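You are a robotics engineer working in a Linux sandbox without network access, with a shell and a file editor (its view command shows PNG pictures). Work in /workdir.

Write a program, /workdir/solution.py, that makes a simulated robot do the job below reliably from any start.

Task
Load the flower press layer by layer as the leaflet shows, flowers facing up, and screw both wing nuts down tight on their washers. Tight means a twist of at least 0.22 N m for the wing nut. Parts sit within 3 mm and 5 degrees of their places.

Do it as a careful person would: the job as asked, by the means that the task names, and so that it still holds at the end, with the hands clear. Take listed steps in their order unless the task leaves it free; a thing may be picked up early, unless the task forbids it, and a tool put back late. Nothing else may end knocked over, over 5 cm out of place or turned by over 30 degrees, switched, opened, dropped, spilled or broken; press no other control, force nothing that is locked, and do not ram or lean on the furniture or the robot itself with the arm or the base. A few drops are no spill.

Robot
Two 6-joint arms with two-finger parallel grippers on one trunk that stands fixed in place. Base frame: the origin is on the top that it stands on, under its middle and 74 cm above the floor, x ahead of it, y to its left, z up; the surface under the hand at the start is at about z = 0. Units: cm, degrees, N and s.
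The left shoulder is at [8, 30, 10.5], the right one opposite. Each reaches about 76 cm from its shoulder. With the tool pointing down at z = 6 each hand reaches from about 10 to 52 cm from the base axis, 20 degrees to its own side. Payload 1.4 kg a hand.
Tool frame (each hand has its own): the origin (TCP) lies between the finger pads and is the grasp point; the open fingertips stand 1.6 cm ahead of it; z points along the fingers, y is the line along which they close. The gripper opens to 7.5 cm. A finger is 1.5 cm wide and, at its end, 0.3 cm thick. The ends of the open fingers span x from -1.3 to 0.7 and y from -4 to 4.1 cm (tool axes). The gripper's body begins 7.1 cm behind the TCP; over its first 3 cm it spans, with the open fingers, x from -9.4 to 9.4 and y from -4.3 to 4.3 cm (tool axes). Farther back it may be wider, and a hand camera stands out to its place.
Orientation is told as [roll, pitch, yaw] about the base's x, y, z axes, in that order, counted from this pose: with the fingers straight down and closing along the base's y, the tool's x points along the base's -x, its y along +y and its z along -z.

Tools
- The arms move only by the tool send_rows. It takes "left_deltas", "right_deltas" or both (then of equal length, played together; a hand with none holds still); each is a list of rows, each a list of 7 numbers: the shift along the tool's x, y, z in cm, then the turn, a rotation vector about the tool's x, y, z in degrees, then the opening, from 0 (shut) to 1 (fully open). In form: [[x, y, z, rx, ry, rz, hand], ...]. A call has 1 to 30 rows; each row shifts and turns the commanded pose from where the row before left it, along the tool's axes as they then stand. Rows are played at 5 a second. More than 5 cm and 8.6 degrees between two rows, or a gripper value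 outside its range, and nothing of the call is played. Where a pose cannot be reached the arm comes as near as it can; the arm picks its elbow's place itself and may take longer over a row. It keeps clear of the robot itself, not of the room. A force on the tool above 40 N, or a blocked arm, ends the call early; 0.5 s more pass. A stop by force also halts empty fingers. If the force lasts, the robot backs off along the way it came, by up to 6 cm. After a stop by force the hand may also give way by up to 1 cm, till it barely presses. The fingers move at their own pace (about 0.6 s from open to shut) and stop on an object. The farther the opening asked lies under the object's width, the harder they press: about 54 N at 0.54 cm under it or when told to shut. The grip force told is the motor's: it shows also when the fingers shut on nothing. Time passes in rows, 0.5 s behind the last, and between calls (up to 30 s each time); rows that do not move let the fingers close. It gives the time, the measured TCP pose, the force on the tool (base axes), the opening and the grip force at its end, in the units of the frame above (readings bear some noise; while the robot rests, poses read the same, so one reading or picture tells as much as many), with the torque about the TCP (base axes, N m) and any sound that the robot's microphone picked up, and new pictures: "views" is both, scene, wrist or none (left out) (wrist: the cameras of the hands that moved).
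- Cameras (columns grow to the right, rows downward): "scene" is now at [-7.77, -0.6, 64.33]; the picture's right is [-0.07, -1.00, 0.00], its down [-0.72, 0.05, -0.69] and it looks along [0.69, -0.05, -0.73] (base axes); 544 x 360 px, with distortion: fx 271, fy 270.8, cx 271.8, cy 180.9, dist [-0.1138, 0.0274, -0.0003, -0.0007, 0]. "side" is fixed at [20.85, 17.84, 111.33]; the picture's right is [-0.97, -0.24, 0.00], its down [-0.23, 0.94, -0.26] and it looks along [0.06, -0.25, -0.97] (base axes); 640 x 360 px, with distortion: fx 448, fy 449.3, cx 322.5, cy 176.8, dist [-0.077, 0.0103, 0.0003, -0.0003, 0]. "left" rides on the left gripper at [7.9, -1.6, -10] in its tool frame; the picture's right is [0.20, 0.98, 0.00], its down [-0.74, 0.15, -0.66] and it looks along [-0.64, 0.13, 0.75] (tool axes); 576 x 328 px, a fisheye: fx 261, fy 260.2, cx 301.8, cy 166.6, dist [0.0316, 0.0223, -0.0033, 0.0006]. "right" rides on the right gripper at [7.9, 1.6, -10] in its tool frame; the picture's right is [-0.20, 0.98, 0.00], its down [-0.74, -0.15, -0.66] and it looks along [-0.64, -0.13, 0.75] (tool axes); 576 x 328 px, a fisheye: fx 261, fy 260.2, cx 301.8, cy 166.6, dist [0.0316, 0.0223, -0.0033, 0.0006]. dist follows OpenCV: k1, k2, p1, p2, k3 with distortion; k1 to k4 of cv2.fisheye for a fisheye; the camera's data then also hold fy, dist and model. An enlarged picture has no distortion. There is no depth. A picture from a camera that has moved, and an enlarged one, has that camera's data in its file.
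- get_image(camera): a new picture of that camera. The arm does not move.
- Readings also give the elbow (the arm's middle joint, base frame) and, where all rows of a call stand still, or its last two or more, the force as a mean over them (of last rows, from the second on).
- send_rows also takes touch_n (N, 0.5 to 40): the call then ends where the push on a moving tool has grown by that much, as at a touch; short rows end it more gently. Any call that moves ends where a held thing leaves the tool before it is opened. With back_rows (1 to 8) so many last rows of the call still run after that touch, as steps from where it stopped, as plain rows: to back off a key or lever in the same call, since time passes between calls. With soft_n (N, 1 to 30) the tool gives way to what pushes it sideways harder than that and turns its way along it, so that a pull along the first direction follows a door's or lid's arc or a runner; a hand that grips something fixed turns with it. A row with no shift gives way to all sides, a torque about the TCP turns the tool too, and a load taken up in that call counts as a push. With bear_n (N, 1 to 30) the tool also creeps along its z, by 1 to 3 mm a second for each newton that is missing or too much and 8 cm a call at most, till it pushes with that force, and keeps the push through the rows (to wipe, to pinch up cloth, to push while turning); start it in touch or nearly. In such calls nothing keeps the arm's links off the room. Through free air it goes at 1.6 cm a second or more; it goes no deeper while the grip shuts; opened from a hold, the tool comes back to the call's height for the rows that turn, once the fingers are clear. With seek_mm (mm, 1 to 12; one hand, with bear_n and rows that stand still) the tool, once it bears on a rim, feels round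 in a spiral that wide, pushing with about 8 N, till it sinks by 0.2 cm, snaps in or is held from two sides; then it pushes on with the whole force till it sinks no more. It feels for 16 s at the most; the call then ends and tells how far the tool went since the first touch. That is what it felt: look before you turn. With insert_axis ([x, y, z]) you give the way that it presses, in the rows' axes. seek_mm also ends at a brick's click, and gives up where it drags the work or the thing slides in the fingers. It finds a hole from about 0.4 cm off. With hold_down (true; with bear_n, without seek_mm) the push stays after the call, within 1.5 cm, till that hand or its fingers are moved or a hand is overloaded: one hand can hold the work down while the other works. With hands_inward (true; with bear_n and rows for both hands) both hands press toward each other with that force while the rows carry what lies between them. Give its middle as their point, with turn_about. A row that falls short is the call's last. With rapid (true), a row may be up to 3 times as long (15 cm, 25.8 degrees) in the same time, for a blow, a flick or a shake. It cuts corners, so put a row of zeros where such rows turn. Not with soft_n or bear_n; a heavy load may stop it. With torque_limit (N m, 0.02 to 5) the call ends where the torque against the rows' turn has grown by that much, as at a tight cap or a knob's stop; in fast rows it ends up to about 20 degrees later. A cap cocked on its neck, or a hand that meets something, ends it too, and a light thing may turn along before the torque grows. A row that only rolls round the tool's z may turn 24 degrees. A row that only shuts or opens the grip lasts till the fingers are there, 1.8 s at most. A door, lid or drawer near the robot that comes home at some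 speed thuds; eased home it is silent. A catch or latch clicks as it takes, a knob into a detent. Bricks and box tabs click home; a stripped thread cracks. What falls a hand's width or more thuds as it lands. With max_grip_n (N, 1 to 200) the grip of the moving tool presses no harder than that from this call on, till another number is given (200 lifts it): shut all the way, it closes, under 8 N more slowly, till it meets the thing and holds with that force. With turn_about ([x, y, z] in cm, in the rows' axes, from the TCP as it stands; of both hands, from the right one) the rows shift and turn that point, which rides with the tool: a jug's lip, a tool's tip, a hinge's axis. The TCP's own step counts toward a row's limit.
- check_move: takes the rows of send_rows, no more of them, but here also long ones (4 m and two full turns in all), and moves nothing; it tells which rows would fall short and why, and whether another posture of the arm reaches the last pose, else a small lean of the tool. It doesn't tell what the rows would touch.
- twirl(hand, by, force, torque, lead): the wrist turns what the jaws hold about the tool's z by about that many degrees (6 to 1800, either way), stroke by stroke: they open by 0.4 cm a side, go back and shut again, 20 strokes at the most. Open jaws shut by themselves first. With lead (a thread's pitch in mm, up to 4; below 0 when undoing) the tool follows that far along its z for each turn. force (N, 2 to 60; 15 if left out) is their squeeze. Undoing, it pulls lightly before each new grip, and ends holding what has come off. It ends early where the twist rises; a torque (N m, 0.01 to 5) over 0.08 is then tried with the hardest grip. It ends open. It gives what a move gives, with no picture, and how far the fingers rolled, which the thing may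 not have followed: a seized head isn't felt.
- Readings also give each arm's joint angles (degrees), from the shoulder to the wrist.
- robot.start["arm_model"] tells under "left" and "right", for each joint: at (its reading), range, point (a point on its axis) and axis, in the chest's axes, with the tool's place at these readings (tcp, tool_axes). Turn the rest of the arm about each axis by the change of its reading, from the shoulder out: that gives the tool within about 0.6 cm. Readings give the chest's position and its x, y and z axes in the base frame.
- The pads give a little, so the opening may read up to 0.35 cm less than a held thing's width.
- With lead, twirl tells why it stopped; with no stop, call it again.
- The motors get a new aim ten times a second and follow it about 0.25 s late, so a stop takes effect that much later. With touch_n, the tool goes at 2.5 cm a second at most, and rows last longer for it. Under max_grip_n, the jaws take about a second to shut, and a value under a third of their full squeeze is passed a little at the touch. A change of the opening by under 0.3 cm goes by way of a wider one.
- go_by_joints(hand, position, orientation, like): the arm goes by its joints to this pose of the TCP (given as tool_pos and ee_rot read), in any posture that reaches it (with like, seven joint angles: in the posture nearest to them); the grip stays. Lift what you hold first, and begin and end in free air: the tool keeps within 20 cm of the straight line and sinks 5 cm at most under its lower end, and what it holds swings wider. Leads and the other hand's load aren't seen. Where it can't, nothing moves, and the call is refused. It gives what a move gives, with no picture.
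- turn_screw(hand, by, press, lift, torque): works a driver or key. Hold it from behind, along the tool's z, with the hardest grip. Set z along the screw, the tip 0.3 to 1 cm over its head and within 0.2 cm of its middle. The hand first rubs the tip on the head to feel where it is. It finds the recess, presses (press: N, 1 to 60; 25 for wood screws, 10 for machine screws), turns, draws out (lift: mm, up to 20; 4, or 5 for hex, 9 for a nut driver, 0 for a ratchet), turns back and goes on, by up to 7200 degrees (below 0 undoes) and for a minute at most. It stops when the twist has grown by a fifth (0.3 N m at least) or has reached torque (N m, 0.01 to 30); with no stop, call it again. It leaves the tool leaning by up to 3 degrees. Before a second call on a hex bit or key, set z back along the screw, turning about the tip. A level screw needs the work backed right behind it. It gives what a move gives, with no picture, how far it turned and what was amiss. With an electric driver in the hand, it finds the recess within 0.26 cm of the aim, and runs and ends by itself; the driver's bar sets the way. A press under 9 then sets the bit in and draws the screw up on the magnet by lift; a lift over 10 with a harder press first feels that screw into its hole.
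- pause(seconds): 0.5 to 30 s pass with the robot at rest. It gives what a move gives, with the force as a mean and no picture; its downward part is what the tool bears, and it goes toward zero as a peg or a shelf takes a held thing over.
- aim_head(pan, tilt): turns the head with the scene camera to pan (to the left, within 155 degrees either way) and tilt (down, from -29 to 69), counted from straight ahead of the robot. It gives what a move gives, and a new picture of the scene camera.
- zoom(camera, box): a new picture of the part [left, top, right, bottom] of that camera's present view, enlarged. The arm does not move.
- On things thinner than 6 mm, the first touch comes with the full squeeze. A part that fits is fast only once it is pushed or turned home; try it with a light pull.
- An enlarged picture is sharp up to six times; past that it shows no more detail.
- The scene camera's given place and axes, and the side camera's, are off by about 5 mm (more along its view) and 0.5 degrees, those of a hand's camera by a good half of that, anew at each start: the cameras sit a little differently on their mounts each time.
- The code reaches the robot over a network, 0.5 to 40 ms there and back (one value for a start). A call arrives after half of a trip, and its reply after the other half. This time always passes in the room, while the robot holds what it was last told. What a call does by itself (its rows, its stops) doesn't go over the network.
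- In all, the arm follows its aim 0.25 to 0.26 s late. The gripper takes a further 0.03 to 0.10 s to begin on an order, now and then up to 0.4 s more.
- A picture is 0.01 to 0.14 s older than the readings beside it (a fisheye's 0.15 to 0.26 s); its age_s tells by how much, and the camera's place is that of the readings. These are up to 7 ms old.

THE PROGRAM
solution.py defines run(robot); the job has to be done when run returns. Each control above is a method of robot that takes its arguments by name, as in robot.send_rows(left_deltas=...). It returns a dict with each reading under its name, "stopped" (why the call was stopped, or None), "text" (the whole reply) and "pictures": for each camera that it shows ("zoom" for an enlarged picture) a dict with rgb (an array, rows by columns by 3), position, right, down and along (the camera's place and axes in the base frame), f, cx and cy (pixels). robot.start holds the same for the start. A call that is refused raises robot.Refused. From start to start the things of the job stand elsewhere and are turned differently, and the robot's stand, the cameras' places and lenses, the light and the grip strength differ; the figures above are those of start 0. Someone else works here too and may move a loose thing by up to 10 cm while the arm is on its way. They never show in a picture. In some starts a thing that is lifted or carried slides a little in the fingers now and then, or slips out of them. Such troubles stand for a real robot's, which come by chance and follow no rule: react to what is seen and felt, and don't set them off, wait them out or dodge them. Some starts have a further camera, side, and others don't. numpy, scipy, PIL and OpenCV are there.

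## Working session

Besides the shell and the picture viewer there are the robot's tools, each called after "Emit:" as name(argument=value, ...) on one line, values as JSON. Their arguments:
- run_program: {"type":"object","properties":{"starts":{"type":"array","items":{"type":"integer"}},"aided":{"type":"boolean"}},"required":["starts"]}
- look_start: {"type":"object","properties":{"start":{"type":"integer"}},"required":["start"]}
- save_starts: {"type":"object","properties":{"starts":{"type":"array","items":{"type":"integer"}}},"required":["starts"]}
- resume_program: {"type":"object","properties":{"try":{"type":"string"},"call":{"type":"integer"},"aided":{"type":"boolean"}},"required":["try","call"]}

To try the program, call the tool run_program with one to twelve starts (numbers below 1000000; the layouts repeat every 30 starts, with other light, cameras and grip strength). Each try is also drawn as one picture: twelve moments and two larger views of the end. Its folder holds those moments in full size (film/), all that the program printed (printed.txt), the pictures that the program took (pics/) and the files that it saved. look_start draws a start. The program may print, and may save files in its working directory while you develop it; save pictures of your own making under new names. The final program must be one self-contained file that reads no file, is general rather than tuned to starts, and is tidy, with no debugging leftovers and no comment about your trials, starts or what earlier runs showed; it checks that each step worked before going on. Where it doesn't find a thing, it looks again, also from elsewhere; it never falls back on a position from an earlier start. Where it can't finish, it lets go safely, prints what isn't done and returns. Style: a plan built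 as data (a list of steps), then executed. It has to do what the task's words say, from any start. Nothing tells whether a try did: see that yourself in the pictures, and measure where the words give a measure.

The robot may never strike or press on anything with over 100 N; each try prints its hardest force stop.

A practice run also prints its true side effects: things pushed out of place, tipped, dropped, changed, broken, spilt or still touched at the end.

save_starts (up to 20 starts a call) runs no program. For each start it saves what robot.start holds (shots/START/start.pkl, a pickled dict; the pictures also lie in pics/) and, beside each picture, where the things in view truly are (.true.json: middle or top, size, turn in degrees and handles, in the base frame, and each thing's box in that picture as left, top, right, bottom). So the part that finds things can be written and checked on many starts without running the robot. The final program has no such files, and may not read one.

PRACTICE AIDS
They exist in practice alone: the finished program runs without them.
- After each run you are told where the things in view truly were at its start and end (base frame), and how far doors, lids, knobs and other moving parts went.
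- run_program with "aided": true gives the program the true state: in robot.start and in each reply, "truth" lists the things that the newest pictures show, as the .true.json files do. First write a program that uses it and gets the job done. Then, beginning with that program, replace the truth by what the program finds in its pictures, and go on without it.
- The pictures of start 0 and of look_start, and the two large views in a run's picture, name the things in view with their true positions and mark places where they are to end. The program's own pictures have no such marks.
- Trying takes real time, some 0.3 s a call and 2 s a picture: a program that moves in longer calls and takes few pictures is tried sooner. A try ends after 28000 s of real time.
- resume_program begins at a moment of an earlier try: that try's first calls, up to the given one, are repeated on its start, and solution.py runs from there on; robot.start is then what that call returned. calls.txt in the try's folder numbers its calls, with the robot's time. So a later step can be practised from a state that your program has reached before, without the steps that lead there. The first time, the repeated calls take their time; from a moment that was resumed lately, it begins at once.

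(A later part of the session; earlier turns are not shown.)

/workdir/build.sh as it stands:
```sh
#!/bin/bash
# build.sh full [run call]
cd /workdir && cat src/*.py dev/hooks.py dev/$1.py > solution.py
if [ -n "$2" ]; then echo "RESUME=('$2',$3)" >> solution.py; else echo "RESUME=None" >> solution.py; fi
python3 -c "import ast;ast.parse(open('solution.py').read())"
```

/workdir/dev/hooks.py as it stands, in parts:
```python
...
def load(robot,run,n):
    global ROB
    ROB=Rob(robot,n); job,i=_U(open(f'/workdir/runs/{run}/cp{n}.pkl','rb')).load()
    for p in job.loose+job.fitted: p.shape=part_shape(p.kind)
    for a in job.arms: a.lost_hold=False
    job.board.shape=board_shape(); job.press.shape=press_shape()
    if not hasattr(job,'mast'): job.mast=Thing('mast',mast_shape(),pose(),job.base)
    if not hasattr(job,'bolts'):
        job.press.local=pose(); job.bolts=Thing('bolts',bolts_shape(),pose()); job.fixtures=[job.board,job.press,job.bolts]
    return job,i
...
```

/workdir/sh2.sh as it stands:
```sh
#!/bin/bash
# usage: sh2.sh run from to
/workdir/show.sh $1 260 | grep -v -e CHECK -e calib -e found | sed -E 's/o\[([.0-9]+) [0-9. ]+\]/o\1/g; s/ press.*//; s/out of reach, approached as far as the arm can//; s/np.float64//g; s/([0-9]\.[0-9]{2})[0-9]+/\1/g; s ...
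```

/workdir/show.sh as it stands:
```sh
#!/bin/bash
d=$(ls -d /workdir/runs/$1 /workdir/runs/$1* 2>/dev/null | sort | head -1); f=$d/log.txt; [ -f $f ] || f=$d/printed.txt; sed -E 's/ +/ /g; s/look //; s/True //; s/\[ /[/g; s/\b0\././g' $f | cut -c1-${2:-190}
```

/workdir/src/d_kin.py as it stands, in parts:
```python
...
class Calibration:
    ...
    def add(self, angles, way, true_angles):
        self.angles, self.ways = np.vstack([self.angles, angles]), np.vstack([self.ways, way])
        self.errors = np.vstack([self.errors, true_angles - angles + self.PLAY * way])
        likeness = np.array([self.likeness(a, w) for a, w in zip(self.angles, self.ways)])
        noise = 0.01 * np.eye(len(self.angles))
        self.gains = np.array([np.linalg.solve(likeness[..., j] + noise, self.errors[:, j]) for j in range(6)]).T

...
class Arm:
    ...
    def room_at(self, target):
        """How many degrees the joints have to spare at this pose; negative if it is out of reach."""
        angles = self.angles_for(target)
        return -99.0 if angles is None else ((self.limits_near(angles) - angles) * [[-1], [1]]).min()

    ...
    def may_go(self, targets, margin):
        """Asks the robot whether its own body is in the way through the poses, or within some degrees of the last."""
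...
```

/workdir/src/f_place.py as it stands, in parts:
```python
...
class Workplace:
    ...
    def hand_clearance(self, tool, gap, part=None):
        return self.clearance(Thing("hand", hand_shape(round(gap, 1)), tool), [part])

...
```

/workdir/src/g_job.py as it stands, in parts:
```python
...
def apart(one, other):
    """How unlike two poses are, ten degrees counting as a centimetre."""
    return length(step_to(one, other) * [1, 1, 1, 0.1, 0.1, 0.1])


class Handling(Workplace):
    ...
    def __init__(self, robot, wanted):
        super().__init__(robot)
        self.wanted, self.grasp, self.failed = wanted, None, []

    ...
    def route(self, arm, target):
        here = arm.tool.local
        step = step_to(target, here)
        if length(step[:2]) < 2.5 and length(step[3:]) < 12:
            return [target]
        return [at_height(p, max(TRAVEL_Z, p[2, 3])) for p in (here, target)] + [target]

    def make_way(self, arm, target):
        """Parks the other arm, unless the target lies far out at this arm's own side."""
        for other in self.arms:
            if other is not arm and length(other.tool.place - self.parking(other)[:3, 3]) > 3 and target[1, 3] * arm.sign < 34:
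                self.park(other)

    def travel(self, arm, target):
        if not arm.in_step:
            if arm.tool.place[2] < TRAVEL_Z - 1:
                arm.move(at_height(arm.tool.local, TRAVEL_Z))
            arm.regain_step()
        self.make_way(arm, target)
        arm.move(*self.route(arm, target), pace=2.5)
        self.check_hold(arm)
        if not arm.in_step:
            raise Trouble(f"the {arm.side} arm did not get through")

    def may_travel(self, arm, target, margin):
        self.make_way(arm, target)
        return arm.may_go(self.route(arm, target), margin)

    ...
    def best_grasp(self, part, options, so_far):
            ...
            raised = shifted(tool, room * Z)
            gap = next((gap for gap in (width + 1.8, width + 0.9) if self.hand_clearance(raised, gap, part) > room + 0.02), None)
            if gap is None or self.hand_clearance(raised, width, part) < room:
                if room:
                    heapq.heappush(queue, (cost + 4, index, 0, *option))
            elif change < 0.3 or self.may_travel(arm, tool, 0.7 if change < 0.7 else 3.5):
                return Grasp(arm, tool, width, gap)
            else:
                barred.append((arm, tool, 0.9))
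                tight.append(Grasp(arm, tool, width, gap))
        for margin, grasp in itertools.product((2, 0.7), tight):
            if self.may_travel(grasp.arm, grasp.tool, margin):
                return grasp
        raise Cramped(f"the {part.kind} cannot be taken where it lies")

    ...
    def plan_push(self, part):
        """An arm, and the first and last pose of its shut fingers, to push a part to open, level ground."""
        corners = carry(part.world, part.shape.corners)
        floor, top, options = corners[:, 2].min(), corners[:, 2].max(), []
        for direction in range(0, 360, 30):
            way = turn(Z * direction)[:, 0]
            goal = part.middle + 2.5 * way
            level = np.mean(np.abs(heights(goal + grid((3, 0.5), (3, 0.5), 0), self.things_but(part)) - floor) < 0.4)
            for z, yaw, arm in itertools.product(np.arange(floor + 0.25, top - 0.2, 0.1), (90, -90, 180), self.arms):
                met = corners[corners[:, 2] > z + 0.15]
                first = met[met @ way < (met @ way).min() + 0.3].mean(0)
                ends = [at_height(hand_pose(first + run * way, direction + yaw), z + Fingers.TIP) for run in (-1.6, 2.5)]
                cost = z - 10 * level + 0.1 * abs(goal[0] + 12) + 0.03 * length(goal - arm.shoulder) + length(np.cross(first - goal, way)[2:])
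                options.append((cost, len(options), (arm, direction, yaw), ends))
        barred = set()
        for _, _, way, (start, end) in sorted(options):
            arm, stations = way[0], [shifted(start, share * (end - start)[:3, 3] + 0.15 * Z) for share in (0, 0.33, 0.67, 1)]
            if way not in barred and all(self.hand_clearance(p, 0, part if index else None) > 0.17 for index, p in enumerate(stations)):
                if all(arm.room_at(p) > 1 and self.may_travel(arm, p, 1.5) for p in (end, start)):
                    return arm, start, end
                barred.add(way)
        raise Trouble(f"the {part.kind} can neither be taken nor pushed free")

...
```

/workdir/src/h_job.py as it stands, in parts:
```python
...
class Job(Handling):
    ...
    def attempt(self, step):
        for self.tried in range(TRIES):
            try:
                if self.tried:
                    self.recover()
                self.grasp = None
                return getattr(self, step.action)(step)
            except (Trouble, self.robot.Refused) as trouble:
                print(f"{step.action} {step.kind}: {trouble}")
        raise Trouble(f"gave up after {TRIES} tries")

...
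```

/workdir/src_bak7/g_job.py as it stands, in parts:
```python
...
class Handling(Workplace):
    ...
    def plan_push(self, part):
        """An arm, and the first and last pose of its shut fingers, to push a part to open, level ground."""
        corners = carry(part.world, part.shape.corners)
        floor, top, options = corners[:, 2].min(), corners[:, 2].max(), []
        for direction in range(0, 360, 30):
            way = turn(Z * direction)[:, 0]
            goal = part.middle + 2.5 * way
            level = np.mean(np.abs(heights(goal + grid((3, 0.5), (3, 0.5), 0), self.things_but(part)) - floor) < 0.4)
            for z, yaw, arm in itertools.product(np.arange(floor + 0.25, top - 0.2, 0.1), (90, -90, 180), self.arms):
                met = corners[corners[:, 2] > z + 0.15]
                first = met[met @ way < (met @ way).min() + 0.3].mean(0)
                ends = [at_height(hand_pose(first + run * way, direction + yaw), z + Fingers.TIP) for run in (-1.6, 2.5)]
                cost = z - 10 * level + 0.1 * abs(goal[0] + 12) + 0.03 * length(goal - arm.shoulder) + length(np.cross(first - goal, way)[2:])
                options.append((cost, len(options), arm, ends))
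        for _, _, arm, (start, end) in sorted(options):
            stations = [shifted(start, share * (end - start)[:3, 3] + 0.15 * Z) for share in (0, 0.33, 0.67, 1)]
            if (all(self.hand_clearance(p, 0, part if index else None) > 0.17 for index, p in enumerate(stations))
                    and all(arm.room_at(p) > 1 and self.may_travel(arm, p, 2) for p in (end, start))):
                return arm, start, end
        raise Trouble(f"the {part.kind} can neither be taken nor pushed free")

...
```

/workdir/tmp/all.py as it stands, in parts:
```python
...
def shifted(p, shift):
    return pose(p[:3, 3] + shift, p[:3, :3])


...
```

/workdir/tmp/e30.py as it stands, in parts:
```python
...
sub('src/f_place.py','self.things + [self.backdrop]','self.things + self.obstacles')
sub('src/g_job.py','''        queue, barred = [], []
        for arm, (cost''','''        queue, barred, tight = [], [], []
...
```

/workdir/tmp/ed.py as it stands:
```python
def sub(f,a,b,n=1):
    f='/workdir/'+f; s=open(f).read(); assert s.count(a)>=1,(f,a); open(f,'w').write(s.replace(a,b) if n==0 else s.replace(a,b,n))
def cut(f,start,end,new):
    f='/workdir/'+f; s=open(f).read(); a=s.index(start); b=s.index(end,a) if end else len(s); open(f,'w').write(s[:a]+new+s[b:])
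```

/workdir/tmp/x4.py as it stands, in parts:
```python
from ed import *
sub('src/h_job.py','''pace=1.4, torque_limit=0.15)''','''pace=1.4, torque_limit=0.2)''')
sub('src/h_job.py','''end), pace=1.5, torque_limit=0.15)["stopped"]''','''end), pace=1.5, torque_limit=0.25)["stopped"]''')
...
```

Emit:
run_program(starts=[55,85,115,45,33,145], aided=true)

```text
start 55: the program ran to its end; ended at 1954 s after 823 calls; force stops 0; side effects: none; picture: runs/039_start55/film.png
truly, at the start (base frame, cm): press card middle [25.7, 17.5, 2.8], turned -90.0 degrees; yellow flower sheet middle [33.9, -33.5, 2.8], turned -90.0 degrees; white blotter middle [33.9, 17.5, 2.8], turned -90.0 degrees; press card middle [17.5, -33.5, 2.8], turned -90.0 degrees; blue flower sheet middle [17.5, 17.5, 2.8], turned -90.0 degrees; white blotter middle [42.1, 17.5, 2.8], turned -90.0 degrees; press plate middle [25.7, -33.5, 3.2], turned -90.0 degrees; press washer middle [21.5, -5.0, 2.9], turned -90.0 degrees; press washer middle [21.5, -11.0, 2.9], turned -90.0 degrees; wing nut middle [11.1, -1.6, 1.1], turned -56.0 degrees; wing nut middle [15.7, -17.1, 2.9], turned -54.0 degrees; flower press leaflet middle [57.3, 22.4, 13.3], turned -90.0 degrees; yellow painting shirt middle [57.1, -23.9, 3.8], its own corners (two of the hem, then the upper outer ends) [[59.4, -20.9, 0.5], [58.4, -26.7, 0.5], [60.3, -33.4, 0.5], [52.8, -18.9, 0.5]], the middle of its top edge [56.7, -27.4, 6.4], 18% lying open; washing basket middle [57.7, -25.0, 3.0], turned -90.0 degrees; press base middle [32.5, -8.0, 5.1], turned -90.0 degrees; drawing board middle [29.5, -8.0, 1.5], turned -90.0 degrees
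truly, at the end (base frame, cm): press card middle [25.7, 17.5, 2.8], turned -90.0 degrees; yellow flower sheet middle [33.9, -33.5, 2.8], turned -90.0 degrees; white blotter middle [33.9, 17.5, 2.8], turned -90.0 degrees; press card middle [17.5, -33.5, 2.8], turned -90.0 degrees; blue flower sheet middle [17.5, 17.5, 2.8], turned -90.0 degrees; white blotter middle [42.1, 17.5, 2.8], turned -90.0 degrees; press plate middle [25.7, -33.5, 3.2], turned -90.0 degrees; press washer middle [21.5, -5.0, 2.9], turned -90.0 degrees; press washer middle [21.5, -11.0, 2.9], turned -90.0 degrees; wing nut middle [11.1, -1.6, 1.1], turned -56.0 degrees; wing nut middle [39.5, -15.2, 2.9], turned 29.0 degrees; flower press leaflet middle [57.3, 22.4, 13.3], turned -90.0 degrees; washing basket middle [57.7, -54.0, 3.0], turned -90.0 degrees; blue painting shirt middle [58.3, -55.1, 3.8], its own corners (two of the hem, then the upper outer ends) [[56.0, -58.1, 0.5], [57.0, -52.3, 0.5], [55.1, -45.6, 0.5], [62.6, -60.1, 0.5]], the middle of its top edge [58.7, -51.6, 6.4], 17% lying open; yellow painting shirt middle [57.1, -23.9, 3.8], its own corners (two of the hem, then the upper outer ends) [[59.4, -20.9, 0.5], [58.4, -26.7, 0.5], [60.3, -33.4, 0.5], [52.8, -18.9, 0.5]], the middle of its top edge [56.7, -27.4, 6.4], 18% lying open; washing basket middle [57.7, -25.0, 3.0], turned -90.0 degrees
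force [0]
FETCHED 28
demo nut: the hand does not get into place over the nut
demo nut: the hand does not get into place over the nut
demo nut: the hand does not get into place over the nut
demo nut: the hand does not get into place over the nut
demo nut: the hand does not get into place over the nut
demo nut: the hand does not get into place over the nut
demo nut: the hand does not get into place over the nut
demo nut: the hand does not get into place over the nut
demo nut: the hand does not get into place over the nut
Stopped: gave up after 9 tries. Not done: 1

start 85: the program ran to its end; ended at 177 s after 106 calls; force stops 0; side effects: none; picture: runs/039_start85/film.png
truly, at the start (base frame, cm): press card middle [25.7, 17.5, 2.8], turned -90.0 degrees; yellow flower sheet middle [33.9, -33.5, 2.8], turned -90.0 degrees; white blotter middle [33.9, 17.5, 2.8], turned -90.0 degrees; press card middle [17.5, -33.5, 2.8], turned -90.0 degrees; blue flower sheet middle [17.5, 17.5, 2.8], turned -90.0 degrees; white blotter middle [42.1, 17.5, 2.8], turned -90.0 degrees; press plate middle [25.7, -33.5, 3.2], turned -90.0 degrees; press washer middle [21.5, -5.0, 2.9], turned -90.0 degrees; press washer middle [21.5, -11.0, 2.9], turned -90.0 degrees; wing nut middle [11.1, -1.6, 1.1], turned -56.0 degrees; wing nut middle [15.7, -17.1, 2.9], turned -54.0 degrees; flower press leaflet middle [57.3, 22.4, 13.3], turned -90.0 degrees; yellow painting shirt middle [57.1, -23.9, 3.8], its own corners (two of the hem, then the upper outer ends) [[59.4, -20.9, 0.5], [58.4, -26.7, 0.5], [60.3, -33.4, 0.5], [52.8, -18.9, 0.5]], the middle of its top edge [56.7, -27.4, 6.4], 18% lying open; washing basket middle [57.7, -25.0, 3.0], turned -90.0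 degrees; press base middle [32.5, -8.0, 5.1], turned -90.0 degrees; drawing board middle [29.5, -8.0, 1.5], turned -90.0 degrees
truly, at the end (base frame, cm): press card middle [25.7, 17.5, 2.8], turned -90.0 degrees; yellow flower sheet middle [33.9, -33.5, 2.8], turned -90.0 degrees; white blotter middle [33.9, 17.5, 2.8], turned -90.0 degrees; press card middle [17.5, -33.5, 2.8], turned -90.0 degrees; blue flower sheet middle [17.5, 17.5, 2.8], turned -90.0 degrees; white blotter middle [42.1, 17.5, 2.8], turned -90.0 degrees; press plate middle [25.7, -33.5, 3.2], turned -90.0 degrees; press washer middle [21.5, -5.0, 2.9], turned -90.0 degrees; press washer middle [21.5, -11.0, 2.9], turned -90.0 degrees; wing nut middle [39.7, -0.5, 2.9], turned 48.0 degrees; wing nut middle [39.7, -15.5, 2.9], turned 30.0 degrees; flower press leaflet middle [57.3, 22.4, 13.3], turned -90.0 degrees; washing basket middle [57.7, -54.0, 3.0], turned -90.0 degrees; blue painting shirt middle [58.3, -55.1, 3.8], its own corners (two of the hem, then the upper outer ends) [[56.0, -58.1, 0.5], [57.0, -52.3, 0.5], [55.1, -45.6, 0.5], [62.6, -60.1, 0.5]], the middle of its top edge [58.7, -51.6, 6.4], 17% lying open; yellow painting shirt middle [57.1, -23.9, 3.8], its own corners (two of the hem, then the upper outer ends) [[59.4, -20.9, 0.5], [58.4, -26.7, 0.5], [60.3, -33.4, 0.5], [52.8, -18.9, 0.5]], the middle of its top edge [56.7, -27.4, 6.4], 18% lying open; washing basket middle [57.7, -25.0, 3.0], turned -90.0 degrees
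force [0]
FETCHED 28
FETCHED 98
DONE 103 212

start 115: the program ran to its end; ended at 221 s after 116 calls; force stops 0; side effects: none; picture: runs/039_start115/film.png
truly, at the start (base frame, cm): press card middle [25.7, 17.5, 2.8], turned -90.0 degrees; yellow flower sheet middle [33.9, -33.5, 2.8], turned -90.0 degrees; white blotter middle [33.9, 17.5, 2.8], turned -90.0 degrees; press card middle [17.5, -33.5, 2.8], turned -90.0 degrees; blue flower sheet middle [17.5, 17.5, 2.8], turned -90.0 degrees; white blotter middle [42.1, 17.5, 2.8], turned -90.0 degrees; press plate middle [25.7, -33.5, 3.2], turned -90.0 degrees; press washer middle [21.5, -5.0, 2.9], turned -90.0 degrees; press washer middle [21.5, -11.0, 2.9], turned -90.0 degrees; wing nut middle [11.1, -1.6, 1.1], turned -56.0 degrees; wing nut middle [15.7, -17.1, 2.9], turned -54.0 degrees; flower press leaflet middle [57.3, 22.4, 13.3], turned -90.0 degrees; yellow painting shirt middle [57.1, -23.9, 3.8], its own corners (two of the hem, then the upper outer ends) [[59.4, -20.9, 0.5], [58.4, -26.7, 0.5], [60.3, -33.4, 0.5], [52.8, -18.9, 0.5]], the middle of its top edge [56.7, -27.4, 6.4], 18% lying open; washing basket middle [57.7, -25.0, 3.0], turned -90.0 degrees; press base middle [32.5, -8.0, 5.1], turned -90.0 degrees; drawing board middle [29.5, -8.0, 1.5], turned -90.0 degrees
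truly, at the end (base frame, cm): press card middle [25.7, 17.5, 2.8], turned -90.0 degrees; yellow flower sheet middle [33.9, -33.5, 2.8], turned -90.0 degrees; white blotter middle [33.9, 17.5, 2.8], turned -90.0 degrees; press card middle [17.5, -33.5, 2.8], turned -90.0 degrees; blue flower sheet middle [17.5, 17.5, 2.8], turned -90.0 degrees; white blotter middle [42.1, 17.5, 2.8], turned -90.0 degrees; press plate middle [25.7, -33.5, 3.2], turned -90.0 degrees; press washer middle [21.5, -5.0, 2.9], turned -90.0 degrees; press washer middle [21.5, -11.0, 2.9], turned -90.0 degrees; wing nut middle [40.1, -1.3, 2.9], turned -48.0 degrees; wing nut middle [40.0, -15.8, 2.9], turned 32.0 degrees; flower press leaflet middle [57.3, 22.4, 13.3], turned -90.0 degrees; washing basket middle [57.7, -54.0, 3.0], turned -90.0 degrees; blue painting shirt middle [58.3, -55.1, 3.8], its own corners (two of the hem, then the upper outer ends) [[56.0, -58.1, 0.5], [57.0, -52.3, 0.5], [55.1, -45.6, 0.5], [62.6, -60.1, 0.5]], the middle of its top edge [58.7, -51.6, 6.4], 17% lying open; yellow painting shirt middle [57.1, -23.9, 3.8], its own corners (two of the hem, then the upper outer ends) [[59.4, -20.9, 0.5], [58.4, -26.7, 0.5], [60.3, -33.4, 0.5], [52.8, -18.9, 0.5]], the middle of its top edge [56.7, -27.4, 6.4], 18% lying open; washing basket middle [57.7, -25.0, 3.0], turned -90.0 degrees
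force [0]
FETCHED 29
demo nut: the nut is not where it was
FETCHED 109
DONE 113 239

start 45: the program ran to its end; ended at 129 s after 64 calls; force stops 0; side effects: none; picture: runs/039_start45/film.png
truly, at the start (base frame, cm): press card middle [30.7, 32.5, 2.8], turned -90.0 degrees; yellow flower sheet middle [38.9, -18.5, 2.8], turned -90.0 degrees; white blotter middle [38.9, 32.5, 2.8], turned -90.0 degrees; press card middle [22.5, -18.5, 2.8], turned -90.0 degrees; blue flower sheet middle [22.5, 32.5, 2.8], turned -90.0 degrees; white blotter middle [47.1, 32.5, 2.8], turned -90.0 degrees; press plate middle [30.7, -18.5, 3.2], turned -90.0 degrees; press washer middle [26.5, 10.0, 2.9], turned -90.0 degrees; press washer middle [26.5, 4.0, 2.9], turned -90.0 degrees; wing nut middle [15.1, 16.1, 1.1], turned 123.0 degrees; wing nut middle [13.3, 2.5, 1.1], turned -146.0 degrees; flower press leaflet middle [62.8, 36.6, 13.3], turned -90.0 degrees; press base middle [37.5, 7.0, 5.1], turned -90.0 degrees; drawing board middle [34.5, 7.0, 1.5], turned -90.0 degrees; washing basket middle [62.7, -39.0, 3.0], turned -90.0 degrees; blue painting shirt middle [63.3, -40.1, 3.8], its own corners (two of the hem, then the upper outer ends) [[61.0, -43.1, 0.5], [62.0, -37.3, 0.5], [60.1, -30.6, 0.5], [67.6, -45.1, 0.5]], the middle of its top edge [63.7, -36.6, 6.4], 17% lying open
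truly, at the end (base frame, cm): press card middle [30.7, 32.5, 2.8], turned -90.0 degrees; yellow flower sheet middle [38.9, -18.5, 2.8], turned -90.0 degrees; white blotter middle [38.9, 32.5, 2.8], turned -90.0 degrees; press card middle [22.5, -18.5, 2.8], turned -90.0 degrees; blue flower sheet middle [22.5, 32.5, 2.8], turned -90.0 degrees; white blotter middle [47.1, 32.5, 2.8], turned -90.0 degrees; press plate middle [30.7, -18.5, 3.2], turned -90.0 degrees; press washer middle [26.5, 10.0, 2.9], turned -90.0 degrees; press washer middle [26.5, 4.0, 2.9], turned -90.0 degrees; wing nut middle [44.6, 14.6, 2.9], turned 153.0 degrees; wing nut middle [45.4, 0.9, 2.9], turned -138.0 degrees; flower press leaflet middle [62.8, 36.6, 13.3], turned -90.0 degrees; washing basket middle [62.7, -39.0, 3.0], turned -90.0 degrees; blue painting shirt middle [63.3, -40.1, 3.8], its own corners (two of the hem, then the upper outer ends) [[61.0, -43.1, 0.5], [62.0, -37.3, 0.5], [60.1, -30.6, 0.5], [67.6, -45.1, 0.5]], the middle of its top edge [63.7, -36.6, 6.4], 17% lying open; yellow painting shirt middle [62.1, -8.9, 3.8], its own corners (two of the hem, then the upper outer ends) [[64.4, -5.9, 0.5], [63.4, -11.7, 0.5], [65.3, -18.4, 0.5], [57.8, -3.9, 0.5]], the middle of its top edge [61.7, -12.4, 6.4], 18% lying open; washing basket middle [62.7, -10.0, 3.0], turned -90.0 degrees
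force [0]
FETCHED 29
FETCHED 57
DONE 61 136

start 33: the program ran to its end; ended at 236 s after 128 calls; force stops 0; side effects: none; picture: runs/039_start33/film.png
truly, at the start (base frame, cm): press card middle [30.7, 22.5, 2.8], turned -90.0 degrees; yellow flower sheet middle [38.9, -28.5, 2.8], turned -90.0 degrees; white blotter middle [38.9, 22.5, 2.8], turned -90.0 degrees; press card middle [22.5, -28.5, 2.8], turned -90.0 degrees; blue flower sheet middle [22.5, 22.5, 2.8], turned -90.0 degrees; white blotter middle [47.1, 22.5, 2.8], turned -90.0 degrees; press plate middle [30.7, -28.5, 3.2], turned -90.0 degrees; press washer middle [26.5, 0.0, 2.9], turned -90.0 degrees; press washer middle [26.5, -6.0, 2.9], turned -90.0 degrees; wing nut middle [14.3, 0.8, 0.7], turned -87.0 degrees; wing nut middle [14.2, -11.3, 1.1], turned -159.0 degrees; flower press leaflet middle [63.2, 25.0, 13.3], turned -90.0 degrees; yellow painting shirt middle [62.1, -18.9, 3.8], its own corners (two of the hem, then the upper outer ends) [[64.4, -15.9, 0.5], [63.4, -21.7, 0.5], [65.3, -28.4, 0.5], [57.8, -13.9, 0.5]], the middle of its top edge [61.7, -22.4, 6.4], 18% lying open; washing basket middle [62.7, -20.0, 3.0], turned -90.0 degrees; press base middle [37.5, -3.0, 5.1], turned -90.0 degrees; drawing board middle [34.5, -3.0, 1.5], turned -90.0 degrees
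truly, at the end (base frame, cm): press card middle [30.7, 22.5, 2.8], turned -90.0 degrees; yellow flower sheet middle [38.9, -28.5, 2.8], turned -90.0 degrees; white blotter middle [38.9, 22.5, 2.8], turned -90.0 degrees; press card middle [22.5, -28.5, 2.8], turned -90.0 degrees; blue flower sheet middle [22.5, 22.5, 2.8], turned -90.0 degrees; white blotter middle [47.1, 22.5, 2.8], turned -90.0 degrees; press plate middle [30.7, -28.5, 3.2], turned -90.0 degrees; press washer middle [26.5, 0.0, 2.9], turned -90.0 degrees; press washer middle [26.5, -6.0, 2.9], turned -90.0 degrees; wing nut middle [44.2, 3.8, 2.9], turned 141.0 degrees; wing nut middle [44.8, -10.3, 2.9], turned -147.0 degrees; flower press leaflet middle [63.2, 25.0, 13.3], turned -90.0 degrees; blue painting shirt middle [63.3, -50.1, 3.8], its own corners (two of the hem, then the upper outer ends) [[61.0, -53.1, 0.5], [62.0, -47.3, 0.5], [60.1, -40.6, 0.5], [67.6, -55.1, 0.5]], the middle of its top edge [63.7, -46.6, 6.4], 17% lying open; washing basket middle [62.7, -49.0, 3.0], turned -90.0 degrees; yellow painting shirt middle [62.1, -18.9, 3.8], its own corners (two of the hem, then the upper outer ends) [[64.4, -15.9, 0.5], [63.4, -21.7, 0.5], [65.3, -28.4, 0.5], [57.8, -13.9, 0.5]], the middle of its top edge [61.7, -22.4, 6.4], 18% lying open; washing basket middle [62.7, -20.0, 3.0], turned -90.0 degrees
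force [0]
FETCHED 28
FETCHED 121
DONE 125 272

start 145: the program ran to its end; ended at 1997 s after 803 calls; force stops 0; side effects: none; picture: runs/039_start145/film.png
truly, at the start (base frame, cm): press card middle [25.7, 17.5, 2.8], turned -90.0 degrees; yellow flower sheet middle [33.9, -33.5, 2.8], turned -90.0 degrees; white blotter middle [33.9, 17.5, 2.8], turned -90.0 degrees; press card middle [17.5, -33.5, 2.8], turned -90.0 degrees; blue flower sheet middle [17.5, 17.5, 2.8], turned -90.0 degrees; white blotter middle [42.1, 17.5, 2.8], turned -90.0 degrees; press plate middle [25.7, -33.5, 3.2], turned -90.0 degrees; press washer middle [21.5, -5.0, 2.9], turned -90.0 degrees; press washer middle [21.5, -11.0, 2.9], turned -90.0 degrees; wing nut middle [11.1, -1.6, 1.1], turned -56.0 degrees; wing nut middle [15.7, -17.1, 2.9], turned -54.0 degrees; flower press leaflet middle [57.3, 22.4, 13.3], turned -90.0 degrees; yellow painting shirt middle [57.1, -23.9, 3.8], its own corners (two of the hem, then the upper outer ends) [[59.4, -20.9, 0.5], [58.4, -26.7, 0.5], [60.3, -33.4, 0.5], [52.8, -18.9, 0.5]], the middle of its top edge [56.7, -27.4, 6.4], 18% lying open; washing basket middle [57.7, -25.0, 3.0], turned -90.0 degrees; press base middle [32.5, -8.0, 5.1], turned -90.0 degrees; drawing board middle [29.5, -8.0, 1.5], turned -90.0 degrees
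truly, at the end (base frame, cm): press card middle [25.7, 17.5, 2.8], turned -90.0 degrees; yellow flower sheet middle [33.9, -33.5, 2.8], turned -90.0 degrees; white blotter middle [33.9, 17.5, 2.8], turned -90.0 degrees; press card middle [17.5, -33.5, 2.8], turned -90.0 degrees; blue flower sheet middle [17.5, 17.5, 2.8], turned -90.0 degrees; white blotter middle [42.1, 17.5, 2.8], turned -90.0 degrees; press plate middle [25.7, -33.5, 3.2], turned -90.0 degrees; press washer middle [21.5, -5.0, 2.9], turned -90.0 degrees; press washer middle [21.5, -11.0, 2.9], turned -90.0 degrees; wing nut middle [11.1, -1.6, 1.1], turned -56.0 degrees; wing nut middle [39.3, -15.0, 2.9], turned 28.0 degrees; flower press leaflet middle [57.3, 22.4, 13.3], turned -90.0 degrees; washing basket middle [57.7, -54.0, 3.0], turned -90.0 degrees; blue painting shirt middle [58.3, -55.1, 3.8], its own corners (two of the hem, then the upper outer ends) [[56.0, -58.1, 0.5], [57.0, -52.3, 0.5], [55.1, -45.6, 0.5], [62.6, -60.1, 0.5]], the middle of its top edge [58.7, -51.6, 6.4], 17% lying open; yellow painting shirt middle [57.1, -23.9, 3.8], its own corners (two of the hem, then the upper outer ends) [[59.4, -20.9, 0.5], [58.4, -26.7, 0.5], [60.3, -33.4, 0.5], [52.8, -18.9, 0.5]], the middle of its top edge [56.7, -27.4, 6.4], 18% lying open; washing basket middle [57.7, -25.0, 3.0], turned -90.0 degrees
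force [0]
FETCHED 28
demo nut: the hand does not get into place over the nut
demo nut: the hand does not get into place over the nut
demo nut: the hand does not get into place over the nut
demo nut: the hand does not get into place over the nut
demo nut: the hand does not get into place over the nut
demo nut: the hand does not get into place over the nut
demo nut: the hand does not get into place over the nut
demo nut: the hand does not get into place over the nut
demo nut: the hand does not get into place over the nut
Stopped: gave up after 9 tries. Not done: 1
```

```bash
cd /workdir && ./sh2.sh 039_start55 30 150 | cut -c1-200; echo ======; ./sh2.sh 039_start85 30 100 | cut -c1-200
```

```text
[32] grip ((5.44),) 5.48 .0
   (barred x10)
[46] grasp l [-21.9 7.02 1.75] lean 10 j[81. 14. 112. 44. 94. 24.] w 1.5 gap 2.4 askew 10.87 t 114
[52] l nut o.83 m0.83 tool [.42 .64 -.17 -.08 -.07 .44] part [-21.42 6.36 .] tilt .13 bolt err [-.02 -.04 -.02]
   (barred x2)
[60] l nut o.82 m0.76 tool [-.05 .02 -.14 -.01 .16 -.01] part [-21.41 6.35 .] tilt .33 bolt err [-.01 -.05 -.02]
   (barred x2)
[67] l nut o.82 m0.74 tool [-.01 -.01 -.07 .01 .03 .04] part [-21.42 6.33 .01] tilt .61 bolt err [-.02 -.08 -.02]
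   (barred x2)
[74] l nut o.8 m0.74 tool [.04 . -.12 -.1 -. -.07] part [-21.43 6.36 .] tilt .39 bolt err [-.04 -.05 -.02]
   (barred x2)
[81] l nut o.81 m0.74 tool [-. .01 -.11 -.08 .01 -.05] part [-21.42 6.35 .] tilt .33 bolt err [-.02 -.05 -.02]
   (barred x2)
[88] l nut o.81 m0.74 tool [. .03 -.09 -.01 -.03 -.01] part [-21.41 6.36 .] tilt .37 bolt err [-.02 -.05 -.02]
   (barred x2)
[95] l nut o.82 m0.77 tool [-. -. -.12 -.1 . -.06] part [-21.44 6.36 .] tilt .3 bolt err [-.04 -.05 -.02]
   (barred x2)
[102] l nut o.81 m0.75 tool [-. -.02 -.12 -.01 .06 -.06] part [-21.44 6.37 .01] tilt .43 bolt err [-.05 -.04 -.02]
   (barred x2)
[106] PRINT demo nut: the hand does not get into place over the nut
   (barred x3)
[116] grasp l [-21.91 7.02 1.75] lean 10 j[81. 14. 112. 44. 94. 24.] w 1.5 gap 2.4 askew 11.05 t 305
[120] l nut o.79 m0.77 tool [-.01 -. -.1 .02 -.08 .06] part [-21.41 6.35 .01] tilt .45 bolt err [-.02 -.05 -.02]
   (barred x2)
[128] l nut o.79 m0.76 tool [-.01 .02 -.1 -.03 -.05 .03] part [-21.43 6.36 .] tilt .28 bolt err [-.03 -.05 -.02]
   (barred x2)
[135] l nut o.8 m0.75 tool [.01 -.01 -.09 .02 .01 .03] part [-21.41 6.34 .] tilt .33 bolt err [-.02 -.06 -.02]
   (barred x2)
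[142] l nut o.79 m0.77 tool [.02 -. -.09 -.06 -.01 -.05] part [-21.41 6.35 .] tilt .35 bolt err [-.02 -.05 -.02]
   (barred x2)
[149] l nut o.78 m0.76 tool [-.03 -.01 -.08 .07 -.01 .] part [-21.47 6.33 .] tilt .35 bolt err [-.07 -.08 -.02]
======
[32] grip ((5.44),) 5.46 .1
   (barred x15)
[51] grasp r [-21.42 6.27 1.8] lean 20 j[78. 2. 127. 36. 76. -43.] w 1.5 gap 2.4 askew 19.45 t 106
[56] r nut o.59 o.83 m0.71 tool [.33 -.48 -.33 -1.02 -.36 .24] part [-21.44 6.42 .01] tilt .9 bolt err [-.06 .01 -.01]
[60] r nut o.87 m0.49 m0.75 tool [.05 .05 -.04 -.09 -.07 -.07] part [-21.42 6.37 .] tilt .36 bolt err [-.02 -.04 -.02]
[63] grip (0, 30) 1.4 26.8
[67] r nut o.84 m0.53 m0.76 o.75 tool [-.13 -.09 .06 -.12 -. .07] part [-21.36 6.36 3.15] tilt .31 bolt [21.38 -5.35] err [-.06 -.13 .13]
[68] rest [-7. -13. 1.81] .93 r [-6.99 -12.96 3.5] lean 15 j[25. -10. 133. 59. 75. -97.]
[73] r nut o.82 m0.56 m0.6 o.69 tool [.11 .03 .08 .06 -.21 .16] part [-6.48 -13.76 5.65] tilt 14.51 bolt [9.15 -2.85] err [.25 -.6 .79]
[78] r nut False o.78 m0.51 m0.62 tool [.02 .03 -.05 -.02 -.13 -.09] part [-6.98 -12.85 2.82] tilt .9 bolt [8.91 -5.68] err [.02 -.03 .09]
[80] grip ((3.00),) 3.0 .1
[84] grasp r [-7.13 -12.95 4.06] lean 0 j[27. -1. 125. 56. 90. -6.] w 3.94 gap 5.74 askew .66 t 175
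[88] r nut o.82 m0.87 tool [-.08 .06 .17 .16 . .1] part [-7.06 -12.88 1.8] tilt .34 bolt err [.03 .02 -.02]
[92] r nut o.83 m0.9 tool [-.01 .02 . .07 -.02 -.05] part [-7.06 -12.87 1.81] tilt .42 bolt err [.03 .03 -.02]
[94] grip (0, 30) 3.86 26.9
[98] r nut o.84 m0.8 o.79 tool [.02 -.02 -.06 .11 -.12 -.04] part [-7.06 -12.84 4.86] tilt .78 bolt [8.97 -3.64] err [-.07 -.03 .04]
[98] PRINT FETCHED 98
```

```bash
cd /workdir && ./show.sh 039_start55 200 | sed -n '14,50p' | cut -c1-150; sed -n '47,62p' runs/039_start55/calls.txt | cut -c1-250
```

```text
[39] barred l [-21.9 7.02 1.75] lean 10 j[81. 14. 112. 44. 94. 24.]
[40] barred l [-21.84 6.92 1.8 ] lean 20 j[83. 7. 122. 33. 99. 25.]
[41] barred l [-21.78 6.83 1.79] lean 30 j[86. 1. 131. 21. 104. 26.]
[42] barred r [-21.99 6.01 2.89] lean 30 j[89. -5. 133. 34. 114. 51.]
[43] barred r [-21.36 6.21 1.75] lean 10 j[82. 8. 121. 44. 83. -41.]
[44] barred r [-21.36 6.21 1.8 ] lean 25 j[75. -1. 131. 33. 72. -46.]
[45] barred l [-21.62 6.26 2.3 ] lean 10 j[84. 15. 110. 50. 81. -62.]
[46] grasp l [-21.9 7.02 1.75] lean 10 j[81. 14. 112. 44. 94. 24.] w 1.5 gap 2.4 askew 10.87 t 114
[48] calib m0.58 o[.86 1068.37] [-.95 2.13 -1.89 3.21 -.28 1.02]
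[52] l nut o[.83 876.14] m0.83 tool [.42 .64 -.17 -.08 -.07 .44] part [-21.42 6.36 . ] tilt .13 bolt err [-.02 -.04 -.02] press 
[54] barred r [-21.36 6.28 1.75] lean 5 j[84. 11. 117. 48. 87. -40.]
[55] barred r [-21.42 6.36 1.79] lean 15 j[80. 5. 124. 41. 80. -43.]
[60] l nut o[.82 919.59] m0.76 tool [-.05 .02 -.14 -.01 .16 -.01] part [-21.41 6.35 . ] tilt .33 bolt err [-.01 -.05 -.02] press 
[62] barred r [-21.36 6.27 1.75] lean 5 j[84. 11. 117. 48. 87. -40.]
[63] barred r [-21.42 6.35 1.79] lean 15 j[80. 5. 124. 41. 80. -43.]
[67] l nut o[.82 917.8 ] m0.74 tool [-.01 -.01 -.07 .01 .03 .04] part [-21.42 6.33 .01] tilt .61 bolt err [-.02 -.08 -.02] press 
[69] barred r [-21.36 6.25 1.75] lean 5 j[84. 11. 117. 48. 87. -41.]
[70] barred r [-21.37 6.25 1.8 ] lean 20 j[77. 2. 128. 37. 75. -45.]
[74] l nut o[.8 930.11] m0.74 tool [.04 . -.12 -.1 -. -.07] part [-21.43 6.36 . ] tilt .39 bolt err [-.04 -.05 -.02] press 
[76] barred r [-21.33 6.2 1.75] lean 10 j[82. 8. 121. 44. 83. -42.]
[77] barred r [-21.38 6.28 1.8 ] lean 20 j[78. 1. 128. 37. 76. -45.]
[81] l nut o[.81 918.41] m0.74 tool [-. .01 -.11 -.08 .01 -.05] part [-21.42 6.35 . ] tilt .33 bolt err [-.02 -.05 -.02] press 
[83] barred r [-21.37 6.27 1.75] lean 5 j[84. 11. 117. 48. 87. -40.]
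[84] barred r [-21.37 6.27 1.8 ] lean 20 j[78. 1. 128. 37. 76. -45.]
[88] l nut o[.81 920.49] m0.74 tool [. .03 -.09 -.01 -.03 -.01] part [-21.41 6.36 . ] tilt .37 bolt err [-.02 -.05 -.02] press 
[90] barred r [-21.36 6.28 1.75] lean 5 j[84. 11. 117. 48. 87. -40.]
[91] barred r [-21.42 6.36 1.79] lean 15 j[80. 5. 124. 41. 80. -43.]
[95] l nut o[.82 925.54] m0.77 tool [-. -. -.12 -.1 . -.06] part [-21.44 6.36 . ] tilt .3 bolt err [-.04 -.05 -.02] press 
[97] barred r [-21.33 6.2 1.75] lean 10 j[82. 8. 121. 44. 83. -42.]
[98] barred r [-21.39 6.28 1.8 ] lean 20 j[78. 2. 128. 37. 76. -45.]
[102] l nut o[.81 920.73] m0.75 tool [-. -.02 -.12 -.01 .06 -.06] part [-21.44 6.37 .01] tilt .43 bolt err [-.05 -.04 -.02] press 
[104] barred r [-21.34 6.2 1.75] lean 10 j[82. 8. 121. 44. 83. -42.]
[105] barred r [-21.39 6.28 1.8 ] lean 20 j[78. 2. 128. 37. 76. -45.]
[106] PRINT demo nut: the hand does not get into place over the nut
[111] found p0.99 p1.0 p0.98 p0.95 p0.95 p0.96 p0.87 p1.0 p1.0 m0.6 blot[1.39 25.52 2.6 ]0 blot[9.66 25.53 2.6 ]0 blue[-15. 25.5 2.6]0 card[-6.75 25.5
[113] barred r [-21.36 6.21 1.75] lean 10 j[82. 8. 121. 44. 83. -41.]
[114] barred r [-21.36 6.21 1.8 ] lean 25 j[75. -1. 131. 33. 72. -46.]
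47 87.5 s send_rows
48 87.5 s get_image
49 94.9 s send_rows
50 97.2 s send_rows
51 97.2 s get_image
52 97.5 s zoom
53 107.9 s send_rows
54 107.9 s check_move
55 108.3 s check_move
56 109.0 s check_move
57 115.0 s send_rows
58 117.3 s send_rows
59 117.3 s get_image
60 117.6 s zoom
61 128.3 s send_rows
62 128.4 s check_move
```

```bash
cd /workdir/tmp && python3 - <<'EOF'
from ed import *
sub('src/g_job.py','''        self.make_way(arm, target)
        return arm.may_go(self.route(arm, target), margin)
''','''        """Whether the robot itself leaves the way free. Near a pose that was barred, it is not asked again."""
        if not any(other is arm and margin >= least and apart(target, old) < least / 4 for other, old, least in self.barred):
            self.make_way(arm, target)
            if arm.may_go(self.route(arm, target), margin):
                return True
            self.barred.append((arm, target, margin))
        return False
''')
sub('src/g_job.py','self.wanted, self.grasp, self.failed = wanted, None, []','self.wanted, self.grasp, self.failed, self.barred = wanted, None, [], []')
sub('src/g_job.py',"""        barred = set()
        for _, _, way, (start, end) in sorted(options):
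            arm, stations = way[0], [shifted(start, share * (end - start)[:3, 3] + 0.15 * Z) for share in (0, 0.33, 0.67, 1)]
            if way not in barred and all(self.hand_clearance(p, 0, part if index else None) > 0.17 for index, p in enumerate(stations)):
                if all(arm.room_at(p) > 1 and self.may_travel(arm, p, 1.5) for p in (end, start)):
                    return arm, start, end
                barred.add(way)
""","""        for _, _, arm, (start, end) in sorted(options):
            stations = [shifted(start, share * (end - start)[:3, 3] + 0.15 * Z) for share in (0, 0.33, 0.67, 1)]
            if (all(self.hand_clearance(p, 0, part if index else None) > 0.17 for index, p in enumerate(stations))
                    and all(arm.room_at(p) > 1 and self.may_travel(arm, p, 2) for p in (end, start))):
                return arm, start, end
""")
sub('src/g_job.py',"options.append((cost, len(options), (arm, direction, yaw), ends))","options.append((cost, len(options), arm, ends))")
sub('src/g_job.py',"barred.append((arm, tool, 0.9))","barred.append((arm, tool, 0.85))")
sub('src/h_job.py',"                self.grasp = None\n                return getattr","                self.grasp, self.barred = None, []\n                return getattr")
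sub('dev/hooks.py',"    if not hasattr(job,'bolts'):","    job.barred=[]\n    if not hasattr(job,'bolts'):")
EOF
cd .. && ./build.sh nuts && sed -n '/def best_grasp/,/def pick/p' src/g_job.py
```

```text
    def best_grasp(self, part, options, so_far):
        """Of (arm, hold, pose it must also reach), the cheapest that is in reach and leaves the fingers room."""
        queue, barred, tight = [], [], []
        for arm, (cost, tool, width), there in options:
            change = min(apart(tool, so_far.tool), 4) if so_far and so_far.arm is arm else 4
            wrists = np.array([carry(p, [0, 0, -16]) for p in (tool, there)])
            cramped = max(0, 15 - carry(inverse(self.base.local), wrists[0])[0])
            stretched = max(0, length(wrists - arm.shoulder).max() - 44)
            cost += change + 0.05 * length(tool[:2, 3] - arm.shoulder[:2]) + 0.8 * cramped + (stretched / 3) ** 2
            cost += sum(3 * np.exp(-apart(tool, old.tool) / 3) for old in self.failed if old.arm is arm)
            heapq.heappush(queue, (cost, len(queue), 0.3, arm, tool, width, there, change))
        while queue:
            cost, index, room, *option = heapq.heappop(queue)
            arm, tool, width, there, change = option
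            if any(other is arm and apart(tool, old) < reach for other, old, reach in barred):
                continue
            if min(arm.room_at(tool), arm.room_at(there) + 4.5 * (part.kind in SMALL and there is not tool)) < 0.5:
                barred.append((arm, tool, 0.45))
                continue
            raised = shifted(tool, room * Z)
            gap = next((gap for gap in (width + 1.8, width + 0.9) if self.hand_clearance(raised, gap, part) > room + 0.02), None)
            if gap is None or self.hand_clearance(raised, width, part) < room:
                if room:
                    heapq.heappush(queue, (cost + 4, index, 0, *option))
            elif change < 0.3 or self.may_travel(arm, tool, 0.7 if change < 0.7 else 3.5):
                return Grasp(arm, tool, width, gap)
            else:
                barred.append((arm, tool, 0.85))
                tight.append(Grasp(arm, tool, width, gap))
        for margin, grasp in itertools.product((2, 0.7), tight):
            if self.may_travel(grasp.arm, grasp.tool, margin):
                return grasp
        raise Cramped(f"the {part.kind} cannot be taken where it lies")

    def pick(self, part, options, earlier=None):
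```

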